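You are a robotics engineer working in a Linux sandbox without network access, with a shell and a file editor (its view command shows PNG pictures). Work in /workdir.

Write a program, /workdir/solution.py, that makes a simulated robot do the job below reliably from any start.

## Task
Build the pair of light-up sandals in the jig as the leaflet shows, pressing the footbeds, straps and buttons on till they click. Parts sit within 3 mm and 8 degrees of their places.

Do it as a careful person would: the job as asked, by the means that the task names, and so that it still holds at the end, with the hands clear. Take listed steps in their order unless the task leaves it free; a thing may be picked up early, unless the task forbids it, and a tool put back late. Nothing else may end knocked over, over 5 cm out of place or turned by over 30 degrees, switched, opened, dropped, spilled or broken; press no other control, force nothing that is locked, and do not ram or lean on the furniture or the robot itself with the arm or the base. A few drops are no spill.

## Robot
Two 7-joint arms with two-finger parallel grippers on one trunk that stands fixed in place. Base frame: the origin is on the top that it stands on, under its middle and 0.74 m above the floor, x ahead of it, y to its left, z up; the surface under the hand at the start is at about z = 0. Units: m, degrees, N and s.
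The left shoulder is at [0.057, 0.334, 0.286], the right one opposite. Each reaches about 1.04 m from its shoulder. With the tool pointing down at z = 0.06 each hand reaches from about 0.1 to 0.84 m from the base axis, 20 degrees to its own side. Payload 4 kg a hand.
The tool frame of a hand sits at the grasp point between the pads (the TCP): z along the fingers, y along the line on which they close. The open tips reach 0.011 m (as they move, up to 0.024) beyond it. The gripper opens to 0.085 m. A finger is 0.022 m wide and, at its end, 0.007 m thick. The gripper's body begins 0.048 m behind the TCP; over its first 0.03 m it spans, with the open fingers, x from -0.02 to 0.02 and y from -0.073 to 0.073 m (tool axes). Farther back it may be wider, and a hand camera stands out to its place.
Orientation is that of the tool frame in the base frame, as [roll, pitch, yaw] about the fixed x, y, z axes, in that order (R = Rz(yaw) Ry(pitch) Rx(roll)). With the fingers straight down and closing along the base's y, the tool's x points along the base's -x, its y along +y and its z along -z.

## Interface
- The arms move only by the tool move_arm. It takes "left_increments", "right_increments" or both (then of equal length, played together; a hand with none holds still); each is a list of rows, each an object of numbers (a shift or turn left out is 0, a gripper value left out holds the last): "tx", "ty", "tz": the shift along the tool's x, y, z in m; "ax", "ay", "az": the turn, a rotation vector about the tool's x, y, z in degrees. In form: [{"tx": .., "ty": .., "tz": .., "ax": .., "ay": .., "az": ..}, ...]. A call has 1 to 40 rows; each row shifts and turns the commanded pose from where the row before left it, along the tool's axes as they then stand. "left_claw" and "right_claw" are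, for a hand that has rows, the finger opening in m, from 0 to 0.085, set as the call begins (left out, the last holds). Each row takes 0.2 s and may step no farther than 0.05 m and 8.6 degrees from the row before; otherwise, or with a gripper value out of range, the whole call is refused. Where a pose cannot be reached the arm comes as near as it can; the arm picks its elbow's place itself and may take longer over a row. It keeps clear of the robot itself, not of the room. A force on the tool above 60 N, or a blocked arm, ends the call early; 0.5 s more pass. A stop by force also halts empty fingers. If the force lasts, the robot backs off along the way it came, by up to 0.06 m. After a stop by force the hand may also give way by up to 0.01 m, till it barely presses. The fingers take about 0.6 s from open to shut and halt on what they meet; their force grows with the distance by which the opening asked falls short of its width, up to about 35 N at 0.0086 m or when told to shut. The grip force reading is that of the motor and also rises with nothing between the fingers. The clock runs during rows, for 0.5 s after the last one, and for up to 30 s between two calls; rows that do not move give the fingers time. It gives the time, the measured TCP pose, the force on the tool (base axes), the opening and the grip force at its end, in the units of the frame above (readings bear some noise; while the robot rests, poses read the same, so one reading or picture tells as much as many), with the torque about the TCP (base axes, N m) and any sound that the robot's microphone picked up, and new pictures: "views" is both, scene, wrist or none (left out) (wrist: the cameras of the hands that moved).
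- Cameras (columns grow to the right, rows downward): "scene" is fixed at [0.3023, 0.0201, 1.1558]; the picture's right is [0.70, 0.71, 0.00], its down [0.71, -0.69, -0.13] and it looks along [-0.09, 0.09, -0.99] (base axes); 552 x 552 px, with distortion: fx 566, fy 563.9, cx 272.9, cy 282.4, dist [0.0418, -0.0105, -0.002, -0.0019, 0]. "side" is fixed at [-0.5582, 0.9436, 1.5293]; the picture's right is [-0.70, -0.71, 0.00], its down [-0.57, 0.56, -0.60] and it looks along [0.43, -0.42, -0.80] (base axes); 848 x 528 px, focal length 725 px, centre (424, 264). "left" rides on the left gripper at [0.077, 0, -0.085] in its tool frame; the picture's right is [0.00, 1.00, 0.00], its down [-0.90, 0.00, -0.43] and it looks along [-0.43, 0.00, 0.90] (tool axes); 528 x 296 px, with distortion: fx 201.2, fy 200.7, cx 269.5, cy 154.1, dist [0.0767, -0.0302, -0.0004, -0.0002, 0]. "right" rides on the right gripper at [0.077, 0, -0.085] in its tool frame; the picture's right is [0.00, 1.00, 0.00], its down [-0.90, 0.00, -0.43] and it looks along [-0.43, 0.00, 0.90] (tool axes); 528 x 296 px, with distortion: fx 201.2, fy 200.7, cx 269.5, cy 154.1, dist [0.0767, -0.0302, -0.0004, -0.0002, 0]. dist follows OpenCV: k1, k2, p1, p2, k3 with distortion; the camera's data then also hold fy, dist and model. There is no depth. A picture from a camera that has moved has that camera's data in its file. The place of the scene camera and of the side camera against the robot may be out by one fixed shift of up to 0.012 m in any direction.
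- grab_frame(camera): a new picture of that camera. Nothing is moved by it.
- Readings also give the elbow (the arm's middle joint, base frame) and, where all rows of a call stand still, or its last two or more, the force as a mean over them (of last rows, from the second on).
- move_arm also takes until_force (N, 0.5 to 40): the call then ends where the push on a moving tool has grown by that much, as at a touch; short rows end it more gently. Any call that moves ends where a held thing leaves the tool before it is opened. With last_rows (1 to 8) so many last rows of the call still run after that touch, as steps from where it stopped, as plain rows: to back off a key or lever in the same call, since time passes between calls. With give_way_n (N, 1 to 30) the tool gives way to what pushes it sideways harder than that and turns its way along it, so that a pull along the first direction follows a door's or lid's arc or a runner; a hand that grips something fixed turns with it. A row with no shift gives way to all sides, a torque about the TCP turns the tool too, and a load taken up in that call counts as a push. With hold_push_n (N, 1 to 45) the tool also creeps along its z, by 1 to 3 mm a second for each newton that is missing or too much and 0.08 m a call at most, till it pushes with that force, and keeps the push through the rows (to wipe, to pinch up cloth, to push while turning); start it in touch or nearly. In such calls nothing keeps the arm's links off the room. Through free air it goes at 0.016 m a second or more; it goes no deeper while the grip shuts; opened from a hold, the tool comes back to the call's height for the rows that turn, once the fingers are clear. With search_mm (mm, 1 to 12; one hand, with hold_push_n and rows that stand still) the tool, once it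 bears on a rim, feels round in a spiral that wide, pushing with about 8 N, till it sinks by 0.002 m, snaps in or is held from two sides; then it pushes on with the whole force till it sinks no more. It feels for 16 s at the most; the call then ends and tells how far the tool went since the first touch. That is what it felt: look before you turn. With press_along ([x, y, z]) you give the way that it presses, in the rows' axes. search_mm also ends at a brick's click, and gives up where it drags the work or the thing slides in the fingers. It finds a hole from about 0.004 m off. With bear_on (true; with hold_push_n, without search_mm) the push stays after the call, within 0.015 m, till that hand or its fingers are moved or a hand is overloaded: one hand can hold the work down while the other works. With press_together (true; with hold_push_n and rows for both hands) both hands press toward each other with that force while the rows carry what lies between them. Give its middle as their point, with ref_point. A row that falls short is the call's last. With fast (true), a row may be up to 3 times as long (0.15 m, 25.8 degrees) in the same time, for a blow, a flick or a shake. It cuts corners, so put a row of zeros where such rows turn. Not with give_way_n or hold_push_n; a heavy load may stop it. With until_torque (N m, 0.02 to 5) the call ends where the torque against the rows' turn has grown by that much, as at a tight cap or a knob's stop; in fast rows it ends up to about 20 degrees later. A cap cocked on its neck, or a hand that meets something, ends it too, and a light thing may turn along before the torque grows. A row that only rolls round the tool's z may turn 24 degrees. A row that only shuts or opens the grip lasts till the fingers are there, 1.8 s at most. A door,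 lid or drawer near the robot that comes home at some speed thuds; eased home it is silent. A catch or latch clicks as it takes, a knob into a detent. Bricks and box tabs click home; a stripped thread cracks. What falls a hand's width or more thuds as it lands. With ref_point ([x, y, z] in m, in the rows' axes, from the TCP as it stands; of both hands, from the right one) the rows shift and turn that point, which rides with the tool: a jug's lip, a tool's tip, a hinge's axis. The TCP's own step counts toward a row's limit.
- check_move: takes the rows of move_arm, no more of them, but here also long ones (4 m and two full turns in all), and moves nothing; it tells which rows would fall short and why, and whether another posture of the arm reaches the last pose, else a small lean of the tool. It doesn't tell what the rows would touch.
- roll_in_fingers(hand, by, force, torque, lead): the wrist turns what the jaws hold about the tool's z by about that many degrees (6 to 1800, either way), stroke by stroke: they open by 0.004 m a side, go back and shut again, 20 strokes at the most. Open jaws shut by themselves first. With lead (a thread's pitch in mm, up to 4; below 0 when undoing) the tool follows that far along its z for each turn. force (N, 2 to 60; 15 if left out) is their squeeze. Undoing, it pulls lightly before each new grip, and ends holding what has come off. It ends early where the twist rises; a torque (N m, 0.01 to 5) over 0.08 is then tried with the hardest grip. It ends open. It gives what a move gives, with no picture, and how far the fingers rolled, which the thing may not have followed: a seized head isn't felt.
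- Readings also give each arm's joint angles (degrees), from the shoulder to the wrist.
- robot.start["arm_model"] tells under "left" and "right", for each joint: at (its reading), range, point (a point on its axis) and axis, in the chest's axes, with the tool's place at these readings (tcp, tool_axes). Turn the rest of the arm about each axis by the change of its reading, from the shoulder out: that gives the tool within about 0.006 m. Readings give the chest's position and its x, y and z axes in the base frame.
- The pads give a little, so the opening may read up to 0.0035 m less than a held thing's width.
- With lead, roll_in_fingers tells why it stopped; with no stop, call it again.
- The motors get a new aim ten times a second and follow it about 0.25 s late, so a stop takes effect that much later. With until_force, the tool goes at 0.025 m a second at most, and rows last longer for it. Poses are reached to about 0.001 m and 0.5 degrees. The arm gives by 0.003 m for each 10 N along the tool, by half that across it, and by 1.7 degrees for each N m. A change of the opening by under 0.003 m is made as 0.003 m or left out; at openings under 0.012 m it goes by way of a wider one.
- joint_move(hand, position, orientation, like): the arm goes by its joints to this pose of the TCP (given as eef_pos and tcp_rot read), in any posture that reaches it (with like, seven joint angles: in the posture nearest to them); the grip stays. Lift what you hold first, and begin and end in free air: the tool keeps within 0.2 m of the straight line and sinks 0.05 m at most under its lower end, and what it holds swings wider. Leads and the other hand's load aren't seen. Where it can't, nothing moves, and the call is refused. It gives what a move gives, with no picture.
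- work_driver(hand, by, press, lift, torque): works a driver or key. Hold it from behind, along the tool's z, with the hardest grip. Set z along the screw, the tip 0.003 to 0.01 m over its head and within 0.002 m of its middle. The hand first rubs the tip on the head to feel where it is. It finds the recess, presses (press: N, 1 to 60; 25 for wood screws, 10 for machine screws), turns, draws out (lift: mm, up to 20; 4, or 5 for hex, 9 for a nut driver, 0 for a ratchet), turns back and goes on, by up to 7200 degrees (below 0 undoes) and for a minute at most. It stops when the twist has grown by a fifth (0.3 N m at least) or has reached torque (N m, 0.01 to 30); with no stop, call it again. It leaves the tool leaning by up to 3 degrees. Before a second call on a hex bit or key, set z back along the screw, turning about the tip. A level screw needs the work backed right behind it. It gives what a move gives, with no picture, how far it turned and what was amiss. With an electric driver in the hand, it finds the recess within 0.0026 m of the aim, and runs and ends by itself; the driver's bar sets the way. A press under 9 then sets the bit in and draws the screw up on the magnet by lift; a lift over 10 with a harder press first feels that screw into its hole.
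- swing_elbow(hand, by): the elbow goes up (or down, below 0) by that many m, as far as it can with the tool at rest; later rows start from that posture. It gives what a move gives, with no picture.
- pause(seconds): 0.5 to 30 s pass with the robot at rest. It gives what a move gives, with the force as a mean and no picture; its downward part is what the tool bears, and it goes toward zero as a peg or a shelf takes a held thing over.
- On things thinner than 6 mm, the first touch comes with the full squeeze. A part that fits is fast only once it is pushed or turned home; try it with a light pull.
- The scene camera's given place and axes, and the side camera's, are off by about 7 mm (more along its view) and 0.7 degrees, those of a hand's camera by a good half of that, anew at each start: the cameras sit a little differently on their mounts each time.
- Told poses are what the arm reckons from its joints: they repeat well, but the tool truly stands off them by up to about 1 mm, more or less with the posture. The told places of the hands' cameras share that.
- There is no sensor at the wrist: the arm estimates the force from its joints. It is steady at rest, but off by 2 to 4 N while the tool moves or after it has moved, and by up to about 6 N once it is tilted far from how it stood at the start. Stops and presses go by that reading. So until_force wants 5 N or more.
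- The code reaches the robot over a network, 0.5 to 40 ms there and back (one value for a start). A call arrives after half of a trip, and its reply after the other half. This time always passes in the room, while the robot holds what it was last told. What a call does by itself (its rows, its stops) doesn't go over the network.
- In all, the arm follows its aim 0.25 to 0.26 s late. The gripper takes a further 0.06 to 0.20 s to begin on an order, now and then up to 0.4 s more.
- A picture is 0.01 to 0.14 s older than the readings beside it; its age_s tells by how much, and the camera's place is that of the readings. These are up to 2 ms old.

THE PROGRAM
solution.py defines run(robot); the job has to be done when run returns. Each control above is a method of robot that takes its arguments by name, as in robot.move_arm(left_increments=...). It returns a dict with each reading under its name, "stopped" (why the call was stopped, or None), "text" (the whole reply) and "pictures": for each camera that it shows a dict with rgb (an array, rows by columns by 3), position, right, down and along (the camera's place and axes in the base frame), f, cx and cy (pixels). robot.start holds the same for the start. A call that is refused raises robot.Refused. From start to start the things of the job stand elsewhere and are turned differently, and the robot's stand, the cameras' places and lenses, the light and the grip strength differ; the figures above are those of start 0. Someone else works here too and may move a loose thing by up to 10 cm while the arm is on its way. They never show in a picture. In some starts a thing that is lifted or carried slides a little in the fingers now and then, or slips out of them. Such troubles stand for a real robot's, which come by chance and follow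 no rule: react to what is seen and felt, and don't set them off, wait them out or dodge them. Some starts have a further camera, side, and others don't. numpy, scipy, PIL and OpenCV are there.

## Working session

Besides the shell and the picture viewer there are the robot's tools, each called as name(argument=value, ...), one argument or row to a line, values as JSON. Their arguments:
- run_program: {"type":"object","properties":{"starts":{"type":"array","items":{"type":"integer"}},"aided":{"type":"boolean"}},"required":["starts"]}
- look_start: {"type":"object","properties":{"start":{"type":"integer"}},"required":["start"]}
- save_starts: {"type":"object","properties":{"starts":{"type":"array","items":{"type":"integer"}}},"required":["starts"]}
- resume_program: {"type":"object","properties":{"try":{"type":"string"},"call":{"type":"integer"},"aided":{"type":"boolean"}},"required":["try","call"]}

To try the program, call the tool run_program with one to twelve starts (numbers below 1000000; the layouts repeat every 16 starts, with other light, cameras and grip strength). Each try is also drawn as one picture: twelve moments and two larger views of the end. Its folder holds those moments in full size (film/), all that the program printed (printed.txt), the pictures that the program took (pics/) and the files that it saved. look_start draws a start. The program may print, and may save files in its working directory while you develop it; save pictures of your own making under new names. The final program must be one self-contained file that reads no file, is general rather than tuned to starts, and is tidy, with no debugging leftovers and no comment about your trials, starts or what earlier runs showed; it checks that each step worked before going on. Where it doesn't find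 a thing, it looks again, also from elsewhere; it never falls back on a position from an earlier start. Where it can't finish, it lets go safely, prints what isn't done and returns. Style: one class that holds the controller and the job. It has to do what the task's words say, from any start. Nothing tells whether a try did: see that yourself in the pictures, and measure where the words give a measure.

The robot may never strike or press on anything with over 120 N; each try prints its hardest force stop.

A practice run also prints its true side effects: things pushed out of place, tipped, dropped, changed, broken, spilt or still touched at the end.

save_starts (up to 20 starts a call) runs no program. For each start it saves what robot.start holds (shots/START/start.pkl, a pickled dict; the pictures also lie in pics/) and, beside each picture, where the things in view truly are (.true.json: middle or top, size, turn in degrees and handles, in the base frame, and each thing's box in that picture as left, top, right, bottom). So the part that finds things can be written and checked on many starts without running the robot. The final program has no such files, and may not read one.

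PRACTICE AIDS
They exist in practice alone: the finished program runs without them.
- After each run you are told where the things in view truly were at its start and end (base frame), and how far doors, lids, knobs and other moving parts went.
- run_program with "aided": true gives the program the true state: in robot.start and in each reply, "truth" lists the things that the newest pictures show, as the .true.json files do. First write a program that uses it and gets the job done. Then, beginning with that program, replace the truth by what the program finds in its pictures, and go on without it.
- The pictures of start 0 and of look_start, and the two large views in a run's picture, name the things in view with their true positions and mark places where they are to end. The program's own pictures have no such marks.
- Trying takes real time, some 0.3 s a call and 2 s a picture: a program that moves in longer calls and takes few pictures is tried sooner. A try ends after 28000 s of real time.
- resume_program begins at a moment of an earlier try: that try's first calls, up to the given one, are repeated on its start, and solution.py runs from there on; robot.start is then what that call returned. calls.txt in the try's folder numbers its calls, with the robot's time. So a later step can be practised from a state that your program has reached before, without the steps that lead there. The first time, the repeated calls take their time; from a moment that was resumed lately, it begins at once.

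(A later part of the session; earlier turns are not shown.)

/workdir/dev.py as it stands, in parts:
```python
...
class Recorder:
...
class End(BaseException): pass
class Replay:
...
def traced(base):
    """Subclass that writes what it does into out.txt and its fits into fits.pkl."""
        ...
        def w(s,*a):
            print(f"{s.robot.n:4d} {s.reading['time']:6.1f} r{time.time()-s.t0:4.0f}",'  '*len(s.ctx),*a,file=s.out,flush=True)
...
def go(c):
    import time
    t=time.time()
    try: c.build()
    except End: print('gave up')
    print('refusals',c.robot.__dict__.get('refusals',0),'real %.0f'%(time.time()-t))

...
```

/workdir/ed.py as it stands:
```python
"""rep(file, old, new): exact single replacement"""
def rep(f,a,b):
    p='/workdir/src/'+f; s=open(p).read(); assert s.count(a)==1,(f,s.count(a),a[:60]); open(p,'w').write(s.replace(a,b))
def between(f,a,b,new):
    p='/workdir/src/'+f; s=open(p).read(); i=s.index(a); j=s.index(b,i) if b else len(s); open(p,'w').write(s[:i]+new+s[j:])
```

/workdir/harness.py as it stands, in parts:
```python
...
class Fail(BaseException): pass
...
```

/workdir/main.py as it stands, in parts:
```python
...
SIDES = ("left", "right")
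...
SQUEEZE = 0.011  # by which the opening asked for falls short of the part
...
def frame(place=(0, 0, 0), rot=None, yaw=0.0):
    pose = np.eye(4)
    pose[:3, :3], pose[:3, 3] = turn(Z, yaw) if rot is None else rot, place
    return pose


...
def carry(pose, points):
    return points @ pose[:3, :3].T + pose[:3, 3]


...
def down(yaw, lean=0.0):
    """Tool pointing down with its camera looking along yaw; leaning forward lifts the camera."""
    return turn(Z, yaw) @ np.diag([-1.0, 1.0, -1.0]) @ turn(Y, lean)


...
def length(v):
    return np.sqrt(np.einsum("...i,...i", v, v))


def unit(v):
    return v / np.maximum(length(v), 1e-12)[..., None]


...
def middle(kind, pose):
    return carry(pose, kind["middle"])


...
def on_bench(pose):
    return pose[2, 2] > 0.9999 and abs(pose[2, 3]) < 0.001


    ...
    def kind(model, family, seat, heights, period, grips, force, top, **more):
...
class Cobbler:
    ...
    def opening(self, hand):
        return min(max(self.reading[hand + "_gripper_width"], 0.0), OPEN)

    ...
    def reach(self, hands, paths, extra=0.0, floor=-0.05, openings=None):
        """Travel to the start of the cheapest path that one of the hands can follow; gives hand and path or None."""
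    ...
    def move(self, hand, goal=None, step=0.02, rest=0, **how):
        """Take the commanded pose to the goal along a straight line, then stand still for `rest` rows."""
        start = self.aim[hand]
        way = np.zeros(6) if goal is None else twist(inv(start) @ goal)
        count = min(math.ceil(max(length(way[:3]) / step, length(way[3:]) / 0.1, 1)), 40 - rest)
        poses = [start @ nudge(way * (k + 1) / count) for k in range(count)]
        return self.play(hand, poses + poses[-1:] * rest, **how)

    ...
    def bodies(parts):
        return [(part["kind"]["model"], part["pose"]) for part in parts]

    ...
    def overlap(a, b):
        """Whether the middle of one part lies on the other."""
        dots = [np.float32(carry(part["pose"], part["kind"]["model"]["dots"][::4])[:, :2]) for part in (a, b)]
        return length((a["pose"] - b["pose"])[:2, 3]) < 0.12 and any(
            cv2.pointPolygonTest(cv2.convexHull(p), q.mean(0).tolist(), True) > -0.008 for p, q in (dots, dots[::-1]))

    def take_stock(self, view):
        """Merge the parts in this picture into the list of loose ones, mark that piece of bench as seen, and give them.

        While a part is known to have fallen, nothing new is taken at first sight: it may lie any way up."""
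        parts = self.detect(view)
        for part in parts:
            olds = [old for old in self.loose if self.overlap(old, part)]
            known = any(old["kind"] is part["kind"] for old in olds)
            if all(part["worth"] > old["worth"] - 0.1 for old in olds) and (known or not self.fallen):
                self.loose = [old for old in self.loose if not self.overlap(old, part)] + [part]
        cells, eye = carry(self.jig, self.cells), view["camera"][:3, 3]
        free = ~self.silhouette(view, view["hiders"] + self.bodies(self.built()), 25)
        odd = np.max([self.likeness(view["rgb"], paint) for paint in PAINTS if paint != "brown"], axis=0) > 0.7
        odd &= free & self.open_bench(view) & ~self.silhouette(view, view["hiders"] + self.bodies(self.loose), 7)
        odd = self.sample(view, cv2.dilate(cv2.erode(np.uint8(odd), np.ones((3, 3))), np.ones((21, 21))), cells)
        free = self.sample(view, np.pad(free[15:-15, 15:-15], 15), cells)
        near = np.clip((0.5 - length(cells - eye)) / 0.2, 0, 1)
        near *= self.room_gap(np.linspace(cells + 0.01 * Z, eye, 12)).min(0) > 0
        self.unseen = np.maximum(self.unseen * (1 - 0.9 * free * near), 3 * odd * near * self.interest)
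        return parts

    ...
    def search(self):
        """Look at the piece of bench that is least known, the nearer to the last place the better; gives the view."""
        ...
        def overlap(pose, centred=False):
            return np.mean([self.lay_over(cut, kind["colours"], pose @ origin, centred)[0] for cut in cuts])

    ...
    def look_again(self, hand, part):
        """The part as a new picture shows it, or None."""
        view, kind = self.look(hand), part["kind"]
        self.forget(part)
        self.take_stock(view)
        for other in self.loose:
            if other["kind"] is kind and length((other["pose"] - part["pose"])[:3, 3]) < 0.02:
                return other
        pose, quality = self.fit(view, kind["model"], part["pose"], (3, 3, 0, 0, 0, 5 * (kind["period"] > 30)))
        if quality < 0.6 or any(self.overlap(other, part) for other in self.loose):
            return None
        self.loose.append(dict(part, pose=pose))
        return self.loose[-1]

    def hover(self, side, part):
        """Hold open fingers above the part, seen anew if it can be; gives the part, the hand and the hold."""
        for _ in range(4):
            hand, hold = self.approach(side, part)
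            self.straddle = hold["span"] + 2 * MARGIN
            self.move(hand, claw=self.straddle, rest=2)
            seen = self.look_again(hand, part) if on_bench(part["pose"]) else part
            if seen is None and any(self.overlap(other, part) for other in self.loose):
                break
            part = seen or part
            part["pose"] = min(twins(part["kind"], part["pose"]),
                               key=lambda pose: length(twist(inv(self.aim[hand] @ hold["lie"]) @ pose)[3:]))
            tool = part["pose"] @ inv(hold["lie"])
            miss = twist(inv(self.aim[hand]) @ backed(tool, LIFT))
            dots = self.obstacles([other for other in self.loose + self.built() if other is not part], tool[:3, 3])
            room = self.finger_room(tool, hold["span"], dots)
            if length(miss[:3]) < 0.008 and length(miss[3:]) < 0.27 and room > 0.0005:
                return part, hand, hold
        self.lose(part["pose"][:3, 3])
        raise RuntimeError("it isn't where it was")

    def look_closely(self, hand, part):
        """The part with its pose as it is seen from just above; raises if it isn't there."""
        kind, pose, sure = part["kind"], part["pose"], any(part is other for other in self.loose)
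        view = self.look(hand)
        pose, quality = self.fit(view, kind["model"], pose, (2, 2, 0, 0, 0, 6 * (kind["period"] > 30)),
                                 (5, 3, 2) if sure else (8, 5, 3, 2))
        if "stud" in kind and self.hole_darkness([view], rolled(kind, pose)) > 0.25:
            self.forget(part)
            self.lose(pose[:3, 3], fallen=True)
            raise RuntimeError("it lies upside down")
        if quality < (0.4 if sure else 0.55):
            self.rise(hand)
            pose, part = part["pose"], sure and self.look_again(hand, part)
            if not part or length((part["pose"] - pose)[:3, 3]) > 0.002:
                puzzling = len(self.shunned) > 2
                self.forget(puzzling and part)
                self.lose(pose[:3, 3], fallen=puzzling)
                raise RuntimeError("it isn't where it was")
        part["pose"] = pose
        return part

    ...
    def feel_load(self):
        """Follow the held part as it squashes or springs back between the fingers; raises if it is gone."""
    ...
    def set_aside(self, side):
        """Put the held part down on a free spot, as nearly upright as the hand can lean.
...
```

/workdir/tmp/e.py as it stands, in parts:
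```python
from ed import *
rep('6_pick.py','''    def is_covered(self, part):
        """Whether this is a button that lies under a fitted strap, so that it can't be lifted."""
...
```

```bash
cd /workdir; python3 - <<'E'
from ed import *
rep('5_find.py','''    def take_stock(self, view):''','''    def huddled(self, part):
        """The other loose parts that this one lies on, under or close against."""
        return [other for other in self.loose if other is not part and self.overlap(other, part)]

    def take_stock(self, view):''')
rep('6_pick.py','''        if quality < 0.6 or any(self.overlap(other, part) for other in self.loose):''','''        if quality < 0.6 or self.huddled(part):''')
rep('6_pick.py','''            seen = self.look_again(hand, part) if on_bench(part["pose"]) else part
            if seen is None and any(self.overlap(other, part) for other in self.loose):
''','''            seen = self.look_again(hand, part) if on_bench(part["pose"]) and not self.huddled(part) else part
            if seen is None and self.huddled(part):
''')
rep('6_pick.py','''                                 (5, 3, 2) if sure else (8, 5, 3, 2))''','''                                 (5, 3, 2) if sure else (8, 5, 3, 2), others=self.bodies(self.huddled(part)))''')
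E
python3 build.py; awk 'length>120' src/*.py
cat >> harness.py <<'E'

def huddle(base,limit=800):
    """Small parts are let fall against loose straps; a trial ends when the part is in a fitting grip again."""
    class C(base):
        patience=10**6
        def __init__(s,robot):
            base.__init__(s,robot); s.plan=None; s.rng=np.random.default_rng(int(re.search(r'(\d+)_start(\d+)',os.getcwd()).expand(r'\1\2'))); s.log=[]
            s.script=['arch shank']+list(s.rng.permutation(['light module','round button','flower button','ball cushion'])); s.going=False
        def prepare(s):
            base.prepare(s); s.going=True
        def todo(s):
            return [(a,str(n)) for n in s.script for a in SIDES] if s.going else base.todo(s)
        def note(s,*a):
            s.w('NOTE',*a); s.log.append(f"#{s.robot.n} "+str(a[0]).split(': ')[-1][:16])
            if s.ctx and len(s.log)>12: raise Fail()
        def look(s,camera):
            if s.reading['time']>limit: raise dev.End()
            return base.look(s,camera)
        def drag(s,part,dots):
            s.w('DRAG',(middle(part['kind'],part['pose'])*1e3).round()); s.log.append('drag')
            return base.drag(s,part,dots)
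        def tip_out(s,side): raise Fail()
        def check_seats(s,kind): pass
        def pick(s,side,part):
            if s.dropped: s.log.append(('h:'+part['kind']['name'][:4] if not side else 'p')+'%.0f'%(1e3*length((part['pose'][:3,3]-s.spot)[:2]))+'*'*len(s.huddled(part)))
            return base.pick(s,side,part)
        def place(s,side):
            hand=s.held['hand']
            if not s.plan:
                s.set_aside(None); s.script.pop(0); return
            straps=[p for p in s.loose if 'strap' in p['kind']['name']]; spots=[]
            for _ in range(8):
                p=straps[s.rng.integers(len(straps))]; d=carry(p['pose'],p['kind']['model']['dots']); q=d[s.rng.integers(len(d))]
                out=unit((q-middle(p['kind'],p['pose']))*[1,1,0]+[*s.rng.normal(0,0.004,2),0])
                spots.append(q*[1,1,0]+out*s.rng.uniform(-0.006,0.014)+Z*(d[:,2].max()+0.032))
            s.plan=None; paths=[[frame(p*[1,1,0]+0.14*Z,down(y)),frame(p,down(y))] for p in spots for y in (0,90,180,270)]
            got=s.reach([hand],paths,s.rng.uniform(0,3,32))
            if not got: raise RuntimeError('no drop')
            s.move(hand,paths[got[1]][1],rest=2); s.spot=paths[got[1]][1][:3,3]
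            held,s.held=s.held,None; s.w('DROP',s.spot*1e3); s.dropped=s.robot.n; s.log=[]
            s.move(hand,claw=max(held['width'],s.opening(hand))+0.004,rest=3)
            s.move(hand,claw=held['width']-SQUEEZE,rest=3); s.held=held; s.feel_load()
        def install(s,side,kind):
            s.log=[]; s.dropped=None; t=s.reading['time']; n=s.robot.n; s.plan=True
            try: base.install(s,side,kind)
            except (Fail,RuntimeError): pass
            except dev.End:
                print('TIME',n,kind['name'][:6],' '.join(s.log)); raise
            ok=kind['name'] not in s.script
            print('ok' if ok else 'FAIL',n,kind['name'][:6],'%.0fs'%(s.reading['time']-t),' '.join(s.log[1:])[:260])
            if not ok: s.script.pop(0); s.fallen=False; s.hindrance=None
    return C
E
cat > wrap_huddle.py <<'E'
import sys; sys.path.insert(0,'/workdir')
from main import *
import dev,harness
def run(robot):
    dev.go(harness.huddle(dev.traced(Cobbler),720)(dev.Recorder(robot)))
E
cp wrap_huddle.py solution.py
```

```text
(no output)
```

run_program(
  starts=[240,260,261,262,263,264,265,266,267,268],
  aided=true,
)

```text
start 240: the program ran to its end; ended at 727 s after 250 calls; force stops 0; side effects: none; picture: runs/043_start240/film.png
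truly, at the start (base frame, m): left outsole middle [0.219, 0.353, 0.009], turned -96.0 degrees; light module middle [0.244, 0.709, 0.004], turned -136.0 degrees; arch shank middle [0.336, 0.633, 0.004], turned -110.0 degrees; ball cushion middle [0.079, 0.432, 0.004], turned -171.0 degrees; right outsole middle [0.334, 0.018, 0.009], turned -98.0 degrees; light module middle [0.378, -0.252, 0.004], turned -174.0 degrees; arch shank middle [0.331, -0.254, 0.004], turned -91.0 degrees; ball cushion middle [0.098, -0.084, 0.004], turned 46.0 degrees; left footbed middle [0.271, -0.118, 0.005], turned -94.0 degrees; toe strap middle [0.116, 0.641, 0.025], turned -154.0 degrees; flower button middle [0.387, 0.501, 0.005], turned -124.0 degrees; instep strap middle [0.418, 0.196, 0.03], turned -137.0 degrees; round button middle [0.449, 0.099, 0.005], turned -141.0 degrees; heel strap middle [0.432, 0.434, 0.023], turned -68.0 degrees; right footbed middle [0.268, 0.486, 0.005], turned -61.0 degrees; toe strap middle [0.509, -0.094, 0.025], turned 177.0 degrees
truly, at the end (base frame, m): left outsole middle [0.219, 0.353, 0.009], turned -96.0 degrees; light module middle [0.244, 0.709, 0.004], turned -136.0 degrees; arch shank middle [0.4, 0.122, 0.004], turned -114.0 degrees; ball cushion middle [0.079, 0.432, 0.004], turned -171.0 degrees; right outsole middle [0.334, 0.018, 0.009], turned -98.0 degrees; light module middle [0.378, -0.252, 0.004], turned -174.0 degrees; arch shank middle [0.331, -0.254, 0.004], turned -91.0 degrees; ball cushion middle [0.098, -0.084, 0.004], turned 46.0 degrees; left footbed middle [0.271, -0.118, 0.005], turned -94.0 degrees; toe strap middle [0.116, 0.641, 0.025], turned -154.0 degrees; flower button middle [0.387, 0.501, 0.005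], turned -124.0 degrees; instep strap middle [0.418, 0.196, 0.03], turned -137.0 degrees; round button middle [0.449, 0.099, 0.005], turned -141.0 degrees; heel strap middle [0.432, 0.434, 0.023], turned -68.0 degrees; right footbed middle [0.268, 0.486, 0.005], turned -61.0 degrees; toe strap middle [0.509, -0.094, 0.025], turned 177.0 degrees
TIME 32 arch s #71 it slipped out o p577* #146 no hand can get  h:inst573* #159 it slipped out o p567 #185 it isn't where i
gave up
refusals 0 real 671

start 260: the program ran to its end; ended at 722 s after 277 calls; force stops 0; side effects: none; picture: runs/043_start260/film.png
truly, at the start (base frame, m): left outsole middle [0.277, 0.146, 0.009], turned -105.0 degrees; light module middle [0.233, 0.487, 0.004], turned -132.0 degrees; arch shank middle [0.166, 0.462, 0.004], turned -95.0 degrees; ball cushion middle [0.412, 0.001, 0.004], turned -57.0 degrees; right outsole middle [0.241, -0.221, 0.009], turned -95.0 degrees; light module middle [0.123, -0.419, 0.004], turned 166.0 degrees; arch shank middle [0.221, -0.426, 0.004], turned -102.0 degrees; ball cushion middle [0.345, -0.54, 0.004], turned 91.0 degrees; left footbed middle [0.296, -0.331, 0.005], turned -93.0 degrees; toe strap middle [0.24, 0.349, 0.025], turned -49.0 degrees; flower button middle [0.475, 0.289, 0.005], turned 29.0 degrees; instep strap middle [0.079, 0.248, 0.03], turned 173.0 degrees; round button middle [0.418, 0.263, 0.005], turned -20.0 degrees; heel strap middle [0.346, 0.454, 0.023], turned 127.0 degrees; right footbed middle [0.251, 0.258, 0.005], turned -90.0 degrees; toe strap middle [0.44, -0.464, 0.025], turned -35.0 degrees
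truly, at the end (base frame, m): left outsole middle [0.23, 0.166, 0.009], turned -104.0 degrees; light module middle [0.233, 0.487, 0.004], turned -132.0 degrees; arch shank middle [0.425, 0.12, 0.004], turned -135.0 degrees; ball cushion middle [0.412, 0.001, 0.004], turned -57.0 degrees; right outsole middle [0.241, -0.221, 0.009], turned -95.0 degrees; light module middle [0.123, -0.419, 0.004], turned 166.0 degrees; arch shank middle [0.221, -0.426, 0.004], turned -102.0 degrees; ball cushion middle [0.345, -0.54, 0.004], turned 91.0 degrees; left footbed middle [0.296, -0.331, 0.005], turned -93.0 degrees; toe strap middle [0.24, 0.349, 0.025], turned -49.0 degrees; flower button middle [0.368, 0.183, 0.005], turned -29.0 degrees; instep strap middle [0.079, 0.248, 0.03], turned 173.0 degrees; round button middle [0.418, 0.263, 0.005], turned -20.0 degrees; heel strap middle [0.346, 0.454, 0.023], turned 127.0 degrees; right footbed middle [0.251, 0.258, 0.005], turned -90.0 degrees; toe strap middle [0.44, -0.464, 0.025], turned -35.0 degrees
ok 34 arch s 149s p62
TIME 108 flower #126 it slipped out o p55 p277 p551 #209 it slipped out o p478 p316
gave up
refusals 0 real 680

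start 261: the program ran to its end; ended at 734 s after 308 calls; force stops 0; side effects: as light l is still touched; picture: runs/043_start261/film.png
truly, at the start (base frame, m): left outsole middle [0.274, 0.087, 0.009], turned -91.0 degrees; light module middle [0.163, 0.368, 0.004], turned -150.0 degrees; arch shank middle [0.284, 0.366, 0.004], turned -107.0 degrees; ball cushion middle [0.346, 0.323, 0.004], turned -56.0 degrees; right outsole middle [0.274, -0.257, 0.009], turned -86.0 degrees; light module middle [0.323, -0.54, 0.004], turned 86.0 degrees; arch shank middle [0.176, -0.544, 0.004], turned -102.0 degrees; ball cushion middle [0.468, -0.373, 0.004], turned 174.0 degrees; left footbed middle [0.294, -0.36, 0.005], turned -91.0 degrees; toe strap middle [0.401, 0.055, 0.025], turned 68.0 degrees; flower button middle [0.293, 0.287, 0.005], turned -30.0 degrees; instep strap middle [0.082, 0.057, 0.03], turned 36.0 degrees; round button middle [0.115, -0.003, 0.005], turned -167.0 degrees; heel strap middle [0.153, 0.244, 0.023], turned 52.0 degrees; right footbed middle [0.29, 0.19, 0.005], turned -83.0 degrees; toe strap middle [0.217, -0.438, 0.025], turned -159.0 degrees
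truly, at the end (base frame, m): left outsole middle [0.274, 0.087, 0.009], turned -91.0 degrees; light module middle [0.426, -0.021, 0.114], turned 45.0 degrees; arch shank middle [0.426, -0.168, 0.004], turned -180.0 degrees; ball cushion middle [0.426, -0.082, 0.004], turned 140.0 degrees; right outsole middle [0.274, -0.257, 0.009], turned -86.0 degrees; light module middle [0.323, -0.54, 0.004], turned 86.0 degrees; ball cushion middle [0.468, -0.373, 0.004], turned 174.0 degrees; left footbed middle [0.294, -0.36, 0.005], turned -91.0 degrees; toe strap middle [0.401, 0.055, 0.025], turned 68.0 degrees; flower button middle [0.396, 0.131, 0.005], turned -45.0 degrees; instep strap middle [0.082, 0.057, 0.03], turned 36.0 degrees; round button middle [0.115, -0.003, 0.005], turned -167.0 degrees; heel strap middle [0.152, 0.245, 0.023], turned 50.0 degrees; right footbed middle [0.29, 0.19, 0.005], turned -83.0 degrees; toe strap middle [0.217, -0.438, 0.025], turned -159.0 degrees; flower button middle [0.439, -0.554, 0.005], turned 146.0 degrees
ok 39 arch s 196s p1* p476
ok 129 ball c 197s p18* p388
ok 217 flower 162s p12 p243
TIME 293 light  
gave up
refusals 0 real 665

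start 262: the program ran to its end; ended at 730 s after 273 calls; force stops 0; side effects: as toe button l is still touched; picture: runs/043_start262/film.png
truly, at the start (base frame, m): left outsole middle [0.169, 0.041, 0.009], turned -79.0 degrees; light module middle [0.365, 0.261, 0.004], turned -112.0 degrees; arch shank middle [0.274, 0.322, 0.004], turned -88.0 degrees; ball cushion middle [0.306, 0.241, 0.004], turned -173.0 degrees; right outsole middle [0.212, -0.318, 0.009], turned -86.0 degrees; light module middle [0.283, -0.663, 0.004], turned 122.0 degrees; arch shank middle [0.126, -0.544, 0.004], turned -53.0 degrees; ball cushion middle [-0.014, -0.459, 0.004], turned 115.0 degrees; left footbed middle [0.237, -0.436, 0.005], turned -86.0 degrees; toe strap middle [0.35, 0.051, 0.025], turned 133.0 degrees; flower button middle [0.123, 0.141, 0.005], turned -104.0 degrees; instep strap middle [0.395, 0.149, 0.03], turned -62.0 degrees; round button middle [0.055, 0.17, 0.005], turned -141.0 degrees; heel strap middle [0.204, 0.257, 0.023], turned 6.0 degrees; right footbed middle [0.24, 0.153, 0.005], turned -87.0 degrees; toe strap middle [0.101, -0.424, 0.025], turned -24.0 degrees
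truly, at the end (base frame, m): left outsole middle [0.169, 0.041, 0.009], turned -79.0 degrees; light module middle [0.365, 0.261, 0.004], turned -112.0 degrees; arch shank middle [0.425, -0.008, 0.004], turned -135.0 degrees; ball cushion middle [0.306, 0.241, 0.004], turned -173.0 degrees; right outsole middle [0.212, -0.318, 0.009], turned -86.0 degrees; light module middle [0.283, -0.663, 0.004], turned 122.0 degrees; arch shank middle [0.126, -0.544, 0.004], turned -53.0 degrees; ball cushion middle [-0.014, -0.459, 0.004], turned 115.0 degrees; left footbed middle [0.237, -0.436, 0.005], turned -86.0 degrees; toe strap middle [0.35, 0.051, 0.025], turned 133.0 degrees; flower button middle [0.457, 0.141, 0.122], turned -93.0 degrees; instep strap middle [0.395, 0.149, 0.03], turned -62.0 degrees; round button middle [0.055, 0.17, 0.005], turned -141.0 degrees; heel strap middle [0.204, 0.257, 0.023], turned 6.0 degrees; right footbed middle [0.24, 0.153, 0.005], turned -87.0 degrees; toe strap middle [0.101, -0.424, 0.025], turned -24.0 degrees
ok 26 arch s 209s p19 p144
TIME 112 flower #130 it slipped out o p45 p353 p114 p375 #246 the fingers didn p408
gave up
refusals 0 real 695

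start 263: the program ran to its end; ended at 722 s after 316 calls; force stops 0; side effects: as toe button l is still touched; picture: runs/043_start263/film.png
truly, at the start (base frame, m): left outsole middle [0.258, 0.072, 0.009], turned -88.0 degrees; light module middle [0.189, 0.299, 0.004], turned -42.0 degrees; arch shank middle [0.26, 0.372, 0.004], turned -124.0 degrees; ball cushion middle [0.314, 0.294, 0.004], turned 6.0 degrees; right outsole middle [0.218, -0.277, 0.009], turned -89.0 degrees; light module middle [0.389, -0.518, 0.004], turned -107.0 degrees; arch shank middle [0.14, -0.515, 0.004], turned -111.0 degrees; ball cushion middle [0.299, -0.509, 0.004], turned -12.0 degrees; left footbed middle [0.256, -0.382, 0.005], turned -89.0 degrees; toe strap middle [0.178, 0.44, 0.025], turned -42.0 degrees; flower button middle [-0.018, 0.24, 0.005], turned -30.0 degrees; instep strap middle [0.446, 0.177, 0.03], turned -116.0 degrees; round button middle [0.283, 0.428, 0.005], turned 72.0 degrees; heel strap middle [-0.043, 0.095, 0.023], turned 180.0 degrees; right footbed middle [0.25, 0.198, 0.005], turned -99.0 degrees; toe strap middle [0.312, -0.588, 0.025], turned -166.0 degrees
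truly, at the end (base frame, m): left outsole middle [0.258, 0.072, 0.009], turned -88.0 degrees; light module middle [0.189, 0.299, 0.004], turned -42.0 degrees; arch shank middle [0.376, 0.191, 0.004], turned 0.0 degrees; ball cushion middle [0.345, 0.28, 0.004], turned -113.0 degrees; right outsole middle [0.218, -0.277, 0.009], turned -89.0 degrees; light module middle [0.389, -0.518, 0.004], turned -107.0 degrees; arch shank middle [0.14, -0.515, 0.004], turned -111.0 degrees; ball cushion middle [0.299, -0.509, 0.004], turned -12.0 degrees; left footbed middle [0.256, -0.382, 0.005], turned -89.0 degrees; toe strap middle [0.178, 0.44, 0.025], turned -42.0 degrees; flower button middle [0.356, -0.149, 0.118], turned -24.0 degrees; instep strap middle [0.446, 0.177, 0.03], turned -116.0 degrees; round button middle [0.375, -0.081, 0.005], turned -123.0 degrees; heel strap middle [-0.043, 0.095, 0.023], turned 180.0 degrees; right footbed middle [0.25, 0.198, 0.005], turned -99.0 degrees; toe strap middle [0.312, -0.588, 0.025], turned -166.0 degrees
ok 31 arch s 177s p37 p412
ok 123 round  187s p1 p125
ok 203 ball c 90s 
TIME 250 flower #289 it slipped out o p18
gave up
refusals 0 real 691

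start 264: the program ran to its end; ended at 723 s after 234 calls; force stops 0; side effects: none; picture: runs/043_start264/film.png
truly, at the start (base frame, m): left outsole middle [0.237, 0.232, 0.009], turned -96.0 degrees; light module middle [0.377, 0.322, 0.004], turned 105.0 degrees; arch shank middle [0.319, 0.493, 0.004], turned -131.0 degrees; ball cushion middle [0.387, 0.543, 0.004], turned -122.0 degrees; right outsole middle [0.281, -0.094, 0.009], turned -86.0 degrees; light module middle [0.187, -0.3, 0.004], turned 132.0 degrees; arch shank middle [0.274, -0.35, 0.004], turned -102.0 degrees; ball cushion middle [0.339, -0.331, 0.004], turned -140.0 degrees; left footbed middle [0.294, -0.209, 0.005], turned -72.0 degrees; toe strap middle [0.146, 0.556, 0.025], turned -17.0 degrees; flower button middle [0.33, 0.446, 0.005], turned -77.0 degrees; instep strap middle [0.266, 0.603, 0.03], turned 112.0 degrees; round button middle [0.467, 0.44, 0.005], turned -59.0 degrees; heel strap middle [0.094, 0.465, 0.023], turned -106.0 degrees; right footbed middle [0.256, 0.336, 0.005], turned -96.0 degrees; toe strap middle [0.196, -0.461, 0.025], turned -45.0 degrees
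truly, at the end (base frame, m): left outsole middle [0.237, 0.232, 0.009], turned -96.0 degrees; light module middle [0.377, 0.322, 0.004], turned 105.0 degrees; arch shank middle [0.355, 0.256, 0.004], turned 173.0 degrees; ball cushion middle [0.387, 0.543, 0.004], turned -122.0 degrees; right outsole middle [0.281, -0.094, 0.009], turned -86.0 degrees; light module middle [0.187, -0.3, 0.004], turned 132.0 degrees; arch shank middle [0.274, -0.35, 0.004], turned -102.0 degrees; ball cushion middle [0.339, -0.331, 0.004], turned -140.0 degrees; left footbed middle [0.294, -0.209, 0.005], turned -72.0 degrees; toe strap middle [0.428, 0.157, 0.025], turned -90.0 degrees; flower button middle [0.33, 0.446, 0.005], turned -77.0 degrees; instep strap middle [0.266, 0.603, 0.03], turned 112.0 degrees; round button middle [0.467, 0.44, 0.005], turned -59.0 degrees; heel strap middle [0.094, 0.465, 0.023], turned -106.0 degrees; right footbed middle [0.256, 0.336, 0.005], turned -96.0 degrees; toe strap middle [0.196, -0.461, 0.025], turned -45.0 degrees
TIME 47 arch s #67 it slipped out o p49* p704* #201 no hand can get  h:toe 702* p704 #226 the fingers didn
gave up
refusals 0 real 694

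start 265: the program ran to its end; ended at 731 s after 293 calls; force stops 0; side effects: as instep button l is still touched; picture: runs/043_start265/film.png
truly, at the start (base frame, m): left outsole middle [0.209, -0.016, 0.009], turned -100.0 degrees; light module middle [0.04, -0.102, 0.004], turned 63.0 degrees; arch shank middle [0.239, 0.262, 0.004], turned -64.0 degrees; ball cushion middle [0.372, 0.367, 0.004], turned 139.0 degrees; right outsole middle [0.271, -0.362, 0.009], turned -106.0 degrees; light module middle [0.183, -0.689, 0.004], turned 68.0 degrees; arch shank middle [0.119, -0.621, 0.004], turned -48.0 degrees; ball cushion middle [0.174, -0.583, 0.004], turned -178.0 degrees; left footbed middle [0.22, -0.497, 0.005], turned -77.0 degrees; toe strap middle [0.429, 0.091, 0.025], turned 85.0 degrees; flower button middle [0.024, 0.104, 0.005], turned -36.0 degrees; instep strap middle [0.011, 0.241, 0.03], turned 75.0 degrees; round button middle [0.381, -0.01, 0.005], turned 64.0 degrees; heel strap middle [0.189, 0.353, 0.023], turned -1.0 degrees; right footbed middle [0.209, 0.119, 0.005], turned -71.0 degrees; toe strap middle [0.382, -0.621, 0.025], turned 17.0 degrees
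truly, at the end (base frame, m): left outsole middle [0.209, -0.016, 0.009], turned -100.0 degrees; light module middle [0.346, 0.088, 0.004], turned 0.0 degrees; arch shank middle [0.378, 0.21, 0.004], turned 89.0 degrees; ball cushion middle [0.372, 0.367, 0.004], turned 139.0 degrees; right outsole middle [0.271, -0.362, 0.009], turned -106.0 degrees; light module middle [0.183, -0.689, 0.004], turned 68.0 degrees; arch shank middle [0.119, -0.621, 0.004], turned -48.0 degrees; ball cushion middle [0.174, -0.583, 0.004], turned -178.0 degrees; left footbed middle [0.22, -0.497, 0.005], turned -77.0 degrees; toe strap middle [0.429, 0.091, 0.025], turned 85.0 degrees; flower button middle [0.024, 0.104, 0.005], turned -36.0 degrees; instep strap middle [0.011, 0.241, 0.03], turned 75.0 degrees; round button middle [0.376, -0.089, 0.119], turned -25.0 degrees; heel strap middle [0.189, 0.353, 0.023], turned -1.0 degrees; right footbed middle [0.209, 0.119, 0.005], turned -71.0 degrees; toe strap middle [0.382, -0.621, 0.025], turned 17.0 degrees
ok 30 arch s 188s p4 #78 it slipped out o p191
ok 113 light  237s p84 p70
TIME 216 round  #236 it slipped out o p20 p161
gave up
refusals 0 real 721

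start 266: the program ran to its end; ended at 720 s after 318 calls; force stops 0; side effects: none; picture: runs/043_start266/film.png
truly, at the start (base frame, m): left outsole middle [0.191, 0.047, 0.009], turned -83.0 degrees; light module middle [0.111, 0.26, 0.004], turned -69.0 degrees; arch shank middle [0.336, 0.246, 0.004], turned -125.0 degrees; ball cushion middle [0.423, 0.355, 0.004], turned -4.0 degrees; right outsole middle [0.23, -0.29, 0.009], turned -81.0 degrees; light module middle [0.124, -0.491, 0.004], turned -15.0 degrees; arch shank middle [0.215, -0.531, 0.004], turned -109.0 degrees; ball cushion middle [0.11, -0.564, 0.004], turned 177.0 degrees; left footbed middle [0.242, -0.409, 0.005], turned -110.0 degrees; toe strap middle [0.406, 0.088, 0.025], turned 125.0 degrees; flower button middle [0.35, 0.423, 0.005], turned 107.0 degrees; instep strap middle [0.319, 0.169, 0.03], turned 33.0 degrees; round button middle [0.43, -0.117, 0.005], turned -4.0 degrees; heel strap middle [0.456, 0.26, 0.023], turned 175.0 degrees; right footbed middle [0.187, 0.172, 0.005], turned -90.0 degrees; toe strap middle [0.276, -0.665, 0.025], turned 25.0 degrees
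truly, at the end (base frame, m): left outsole middle [0.191, 0.047, 0.009], turned -83.0 degrees; light module middle [0.427, 0.171, 0.004], turned -45.0 degrees; arch shank middle [0.336, 0.051, 0.004], turned -180.0 degrees; ball cushion middle [0.487, 0.14, 0.004], turned -123.0 degrees; right outsole middle [0.23, -0.29, 0.009], turned -81.0 degrees; light module middle [0.124, -0.491, 0.004], turned -15.0 degrees; arch shank middle [0.215, -0.531, 0.004], turned -109.0 degrees; ball cushion middle [0.11, -0.564, 0.004], turned 177.0 degrees; left footbed middle [0.242, -0.409, 0.005], turned -110.0 degrees; toe strap middle [0.406, 0.088, 0.025], turned 125.0 degrees; flower button middle [0.35, 0.423, 0.005], turned 107.0 degrees; instep strap middle [0.319, 0.169, 0.03], turned 34.0 degrees; round button middle [0.456, -0.01, 0.005], turned 156.0 degrees; heel strap middle [0.456, 0.26, 0.023], turned 175.0 degrees; right footbed middle [0.187, 0.172, 0.005], turned -90.0 degrees; toe strap middle [0.276, -0.665, 0.025], turned 25.0 degrees
ok 26 arch s 116s p101
ok 79 ball c 102s p32
ok 133 light  235s p63 p129
ok 242 round  141s p1 p221
TIME 313 flower 
gave up
refusals 0 real 696

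start 267: the program ran to its end; ended at 726 s after 271 calls; force stops 0; side effects: none; picture: runs/043_start267/film.png
truly, at the start (base frame, m): left outsole middle [0.304, 0.146, 0.009], turned -85.0 degrees; light module middle [0.399, 0.273, 0.004], turned 141.0 degrees; arch shank middle [0.309, 0.451, 0.004], turned -114.0 degrees; ball cushion middle [0.486, 0.164, 0.004], turned 34.0 degrees; right outsole middle [0.295, -0.229, 0.009], turned -90.0 degrees; light module middle [0.39, -0.347, 0.004], turned -37.0 degrees; arch shank middle [0.268, -0.507, 0.004], turned -102.0 degrees; ball cushion middle [0.327, -0.535, 0.004], turned 69.0 degrees; left footbed middle [0.251, -0.318, 0.005], turned -90.0 degrees; toe strap middle [0.164, 0.42, 0.025], turned 40.0 degrees; flower button middle [0.084, 0.518, 0.005], turned -28.0 degrees; instep strap middle [0.17, 0.335, 0.03], turned 171.0 degrees; round button middle [0.431, 0.397, 0.005], turned 79.0 degrees; heel strap middle [0.529, 0.452, 0.023], turned -108.0 degrees; right footbed middle [0.231, 0.26, 0.005], turned -90.0 degrees; toe strap middle [0.382, -0.423, 0.025], turned -66.0 degrees
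truly, at the end (base frame, m): left outsole middle [0.304, 0.146, 0.009], turned -85.0 degrees; light module middle [0.399, 0.273, 0.004], turned 141.0 degrees; arch shank middle [0.425, 0.209, 0.004], turned 0.0 degrees; ball cushion middle [0.651, 0.5, 0.004], turned -26.0 degrees; right outsole middle [0.295, -0.229, 0.009], turned -90.0 degrees; light module middle [0.39, -0.347, 0.004], turned -37.0 degrees; arch shank middle [0.268, -0.507, 0.004], turned -102.0 degrees; ball cushion middle [0.327, -0.535, 0.004], turned 69.0 degrees; left footbed middle [0.251, -0.318, 0.005], turned -90.0 degrees; toe strap middle [0.164, 0.42, 0.025], turned 40.0 degrees; flower button middle [0.084, 0.518, 0.005], turned -28.0 degrees; instep strap middle [0.17, 0.335, 0.03], turned 171.0 degrees; round button middle [0.431, 0.397, 0.005], turned 79.0 degrees; heel strap middle [0.529, 0.452, 0.023], turned -108.0 degrees; right footbed middle [0.231, 0.26, 0.005], turned -90.0 degrees; toe strap middle [0.382, -0.423, 0.025], turned -66.0 degrees
ok 74 arch s 298s p45 #118 the fingers didn p44 p552 p227
TIME 203 ball c #243 it slipped out o p67 #265 it isn't where i p102
gave up
refusals 0 real 673

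start 268: the program ran to its end; ended at 729 s after 260 calls; force stops 0; side effects: none; picture: runs/043_start268/film.png
truly, at the start (base frame, m): left outsole middle [0.302, 0.261, 0.009], turned -93.0 degrees; light module middle [0.545, 0.43, 0.004], turned 11.0 degrees; arch shank middle [0.125, 0.422, 0.004], turned -79.0 degrees; ball cushion middle [0.368, 0.535, 0.004], turned 65.0 degrees; right outsole middle [0.346, -0.089, 0.009], turned -108.0 degrees; light module middle [0.369, -0.487, 0.004], turned 166.0 degrees; arch shank middle [0.268, -0.392, 0.004], turned -52.0 degrees; ball cushion middle [0.442, -0.3, 0.004], turned 6.0 degrees; left footbed middle [0.339, -0.223, 0.005], turned -96.0 degrees; toe strap middle [0.043, 0.434, 0.025], turned -147.0 degrees; flower button middle [0.456, 0.326, 0.005], turned -84.0 degrees; instep strap middle [0.171, 0.357, 0.03], turned -106.0 degrees; round button middle [0.507, 0.335, 0.005], turned -93.0 degrees; heel strap middle [0.232, 0.585, 0.023], turned -148.0 degrees; right footbed middle [0.308, 0.39, 0.005], turned -54.0 degrees; toe strap middle [0.325, -0.327, 0.025], turned 76.0 degrees
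truly, at the end (base frame, m): left outsole middle [0.302, 0.261, 0.009], turned -93.0 degrees; light module middle [0.545, 0.43, 0.004], turned 11.0 degrees; arch shank middle [0.426, 0.012, 0.006], turned -90.0 degrees; ball cushion middle [0.368, 0.535, 0.004], turned 65.0 degrees; right outsole middle [0.165, 0.101, 0.023], turned -36.0 degrees; light module middle [0.369, -0.487, 0.004], turned 166.0 degrees; arch shank middle [0.268, -0.392, 0.004], turned -52.0 degrees; ball cushion middle [0.442, -0.3, 0.004], turned 6.0 degrees; left footbed middle [0.339, -0.223, 0.005], turned -96.0 degrees; toe strap middle [0.043, 0.434, 0.025], turned -147.0 degrees; flower button middle [0.456, 0.326, 0.005], turned -84.0 degrees; instep strap middle [0.171, 0.357, 0.03], turned -106.0 degrees; round button middle [0.507, 0.335, 0.005], turned -93.0 degrees; heel strap middle [0.232, 0.585, 0.023], turned -148.0 degrees; right footbed middle [0.308, 0.39, 0.005], turned -54.0 degrees; toe strap middle [0.325, -0.327, 0.025], turned 76.0 degrees
TIME 32 arch s #79 it slipped out o p45 p190* #193 the fingers didn p182* #215 the fingers didn p163* #231 no hand can get  h:righ198* #244 it slipped out o
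gave up
refusals 0 real 745
```

```bash
cd /workdir; cp main_042.py solution.py; for s in 240 264 268; do echo == $s; grep -E "DROP|STUDY|> pick|NOTE|DRAG|> set_aside|fit look" runs/043_start$s/out.txt | cut -c1-170 | sed -n '4,60p'; done
```

```text
== 240
  53  178.1 r 156    > pick [ 395.87 -100.2 ] -0 worth 1.00
  59  196.2 r 170      fit look_closely q1.00 d [-0.01 -0.51 -0.  ] [0.   0.   0.32] at [ 396.89 -100.47   -0.  ] 0.5
  68  212.7 r 184    DROP [404.49 181.67  91.5 ]
  71  217.3 r 187    NOTE arch shank for the left sandal: it slipped out of the fingers
  88  265.3 r 234    STUDY [79, 82, 85, 88] [314. 170.  12.] 0.26 [ 93. 327.  -3.] up [-0. -0.  1.] yaw -17
 104  305.6 r 273    STUDY [94, 97, 100, 104] [305. 361.  12.] 0.31 [253. 309.  42.] up [ 0. -0.  1.] yaw 92
 119  339.7 r 305    STUDY [110, 113, 116, 119] [ 339. -158.   12.] 0.34 [ 331. -255.    6.] up [-0. -0.  1.] yaw 89
 132  377.4 r 335    STUDY [124, 126, 129, 132] [101. 637.  12.] 0.00
 146  411.3 r 374    STUDY [139, 141, 143, 146] [ -12. -203.   12.] 0.39 [ -17. -211.    2.] up [ 0. -0.  1.] yaw -154
 146  411.3 r 374    > pick [ -17.37 -211.35] -154 worth 1.00
 146  411.3 r 379    NOTE arch shank for the left sandal: no hand can get at it
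 147  420.9 r 382    > pick [ -23.81 -198.7 ] 116 worth 0.54
 152  440.8 r 395      fit look_closely q0.96 d [-0.35 -1.06 -0.  ] [-0.    0.   -1.03] at [ -22.7  -198.56   -0.  ] 114.5
 159  451.1 r 403    NOTE arch shank for the left sandal: it slipped out of the fingers
 178  502.3 r 451    STUDY [167, 169, 172, 178] [ -26. -179.   12.] 0.54 [ -23. -190.   -1.] up [1. 0. 0.] yaw 7
 178  502.3 r 451    > pick [ -23.37 -190.09] 26 worth 1.00
 185  529.4 r 466      fit look_again q0.40 d [-0.14  2.56 -0.  ] [ 0.  -0.   6.7] at [ -24.64 -187.87   -0.  ] 33.1
 185  529.4 r 466    NOTE arch shank for the left sandal: it isn't where it was
 213  610.8 r 555    STUDY [202, 204, 207, 213] [ -17. -187.   12.] 0.31 [ 339. -256.    6.] up [-0.07 -0.13  0.99] yaw 89
 229  666.0 r 625    STUDY [217, 224, 226, 229] [ -17. -184.   12.] 0.34 [ 336. -255.    7.] up [-0.12 -0.16  0.98] yaw 88
 243  699.3 r 654    STUDY [235, 237, 240, 243] [ 396. -308.   12.] 0.37 [ 331. -254.    4.] up [ 0. -0.  1.] yaw 89
== 264
  67  215.3 r 193    NOTE arch shank for the left sandal: it slipped out of the fingers
  84  247.3 r 226    STUDY [75, 78, 81, 84] [ 100. -146.   12.] 0.62 [  86. -141.    6.] up [1. 0. 0.] yaw -109
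  84  247.3 r 226    > pick [  85.99 -140.86] -94 worth 1.00
  89  266.0 r 237      fit look_closely q0.44 d [-0.3  -1.37 -0.  ] [0.   0.   8.47] at [  84.65 -140.45   -0.  ] -85.9
  95  274.9 r 244    > set_aside 
 116  326.4 r 298    STUDY [107, 110, 113, 116] [315. 173.  12.] 0.33 [343. 165.  12.] up [ 0. -0.  1.] yaw -126
 131  370.9 r 342    STUDY [120, 123, 127, 131] [359. 267.  12.] 0.29 [367. 247.   3.] up [-0.  0.  1.] yaw 108
 146  413.2 r 385    STUDY [135, 138, 142, 146] [365. 245.  12.] 0.33 [329. 200.  20.] up [ 0. -0.  1.] yaw -10
 163  464.1 r 437    STUDY [153, 156, 159, 163] [395. 258.  12.] 0.26 [355. 256.   6.] up [-1.  0.  0.] yaw -4
 176  523.3 r 499    STUDY [167, 170, 173, 176] [286. 157.  12.] 0.29 [278. 163.  14.] up [0. 0. 1.] yaw 96
 189  571.5 r 539    STUDY [180, 183, 186, 189] [340. 212.  12.] 0.32 [346. 163.  13.] up [0. 0. 1.] yaw 47
 201  635.0 r 603    STUDY [193, 195, 198, 201] [137. 551.  12.] 0.41 [128. 556.  12.] up [-0.25  0.77  0.59] yaw -103
 201  635.0 r 603    > pick [131.78 556.06] -103 worth 2.00
 201  635.0 r 605    NOTE arch shank for the left sandal: no hand can get at it
 202  642.8 r 621    > pick [146.73 554.64] 163 worth 0.45
 206  651.5 r 640      fit look_closely q0.55 d [ 2.69 -1.11  0.  ] [-0.    0.   -0.13] at [144.47 556.48   0.  ] 163.3
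 212  660.9 r 648    > set_aside 
 219  677.4 r 666    > pick [131.78 556.06] -103 worth 2.00
 226  700.1 r 679    NOTE arch shank for the left sandal: the fingers didn't get hold of it
== 268
  47  170.7 r 148    NOTE arch shank for the left sandal: it slipped out of the fingers
  62  200.5 r 186    STUDY [53, 56, 59, 62] [448. 251.  12.] 0.86 [448. 250.   3.] up [-0. -0.  1.] yaw -1
  62  200.5 r 186    > pick [447.53 250.46] -1 worth 1.00
  67  219.3 r 200      fit look_closely q0.97 d [-0.38  0.32 -0.  ] [-0.   -0.   -0.05] at [447.67 251.28  -0.  ] -2.2
  76  242.2 r 220    DROP [ 324.55 -284.73   80.6 ]
  79  246.8 r 223    NOTE arch shank for the left sandal: it slipped out of the fingers
  96  283.0 r 276    STUDY [86, 89, 93, 96] [ 373. -294.   12.] 0.63 [ 370. -289.    5.] up [ 1. -0.  0.] yaw 86
  96  283.0 r 276    > pick [ 369.67 -288.81] 67 worth 1.00
 102  304.7 r 292      fit look_closely q0.82 d [ 0.39  1.04 -0.  ] [0.   0.   0.89] at [ 367.34 -288.37   -0.  ] 66.5
 108  313.4 r 297    > set_aside 
 129  368.0 r 353    STUDY [120, 123, 126, 129] [426.  13.  12.] 0.32 [385.  14.  57.] up [0.31 0.71 0.64] yaw 110
 143  399.0 r 391    STUDY [134, 137, 140, 143] [333. 307.  12.] 0.33 [428.   3.   3.] up [-0.  0.  1.] yaw -175
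 156  431.2 r 435    STUDY [147, 150, 153, 156] [421.   5.  12.] 0.34 [368.   8.  12.] up [0. 0. 1.] yaw -22
 170  478.9 r 472    STUDY [161, 164, 167, 170] [240. 598.  12.] 0.34 [223. 601.  -3.] up [-0.13  0.99  0.04] yaw -73
 185  512.3 r 512    STUDY [176, 179, 182, 185] [ 416. -128.   12.] 0.46 [ 425. -124.    7.] up [0. 0. 1.] yaw -34
 185  512.3 r 512    > pick [ 425.49 -124.08] -34 worth 1.00
 189  532.7 r 524      fit look_closely q0.53 d [-0.11 -0.61  0.  ] [ 0.   -0.   -6.61] at [ 425.06 -124.52    0.  ] -40.7
 193  538.4 r 527    NOTE arch shank for the left sandal: the fingers didn't get hold of it
 209  577.4 r 566    STUDY [200, 203, 206, 209] [ 365. -126.   12.] 0.38 [ 422. -130.    9.] up [-1.  0.  0.] yaw 160
 209  577.4 r 566    > pick [ 424.65 -132.89] -134 worth 2.00
 215  599.8 r 594    NOTE arch shank for the left sandal: the fingers didn't get hold of it
 231  654.8 r 678    STUDY [222, 225, 228, 231] [ 367. -126.   12.] 0.51 [ 372. -129.  -12.] up [-0.49  0.23  0.84] yaw -111
 231  654.8 r 678    > pick [ 373.31 -129.29] -119 worth 2.00
 231  654.8 r 682    NOTE arch shank for the left sandal: no hand can get at it
 232  666.2 r 687    > pick [346.53 -88.11] -108 worth 0.80
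 236  676.4 r 694      fit look_closely q0.97 d [-0.26 -0.3   0.  ] [0.   0.   0.04] at [346.33 -87.77   0.  ] -108.4
 242  685.5 r 703    > set_aside 
 244  692.3 r 712    NOTE arch shank for the left sandal: it slipped out of the fingers
 259  718.3 r 740    STUDY [250, 253, 256, 259] [272. 128.  12.] 0.27 [278.  83.  13.] up [-0.  0.  1.] yaw -97
```

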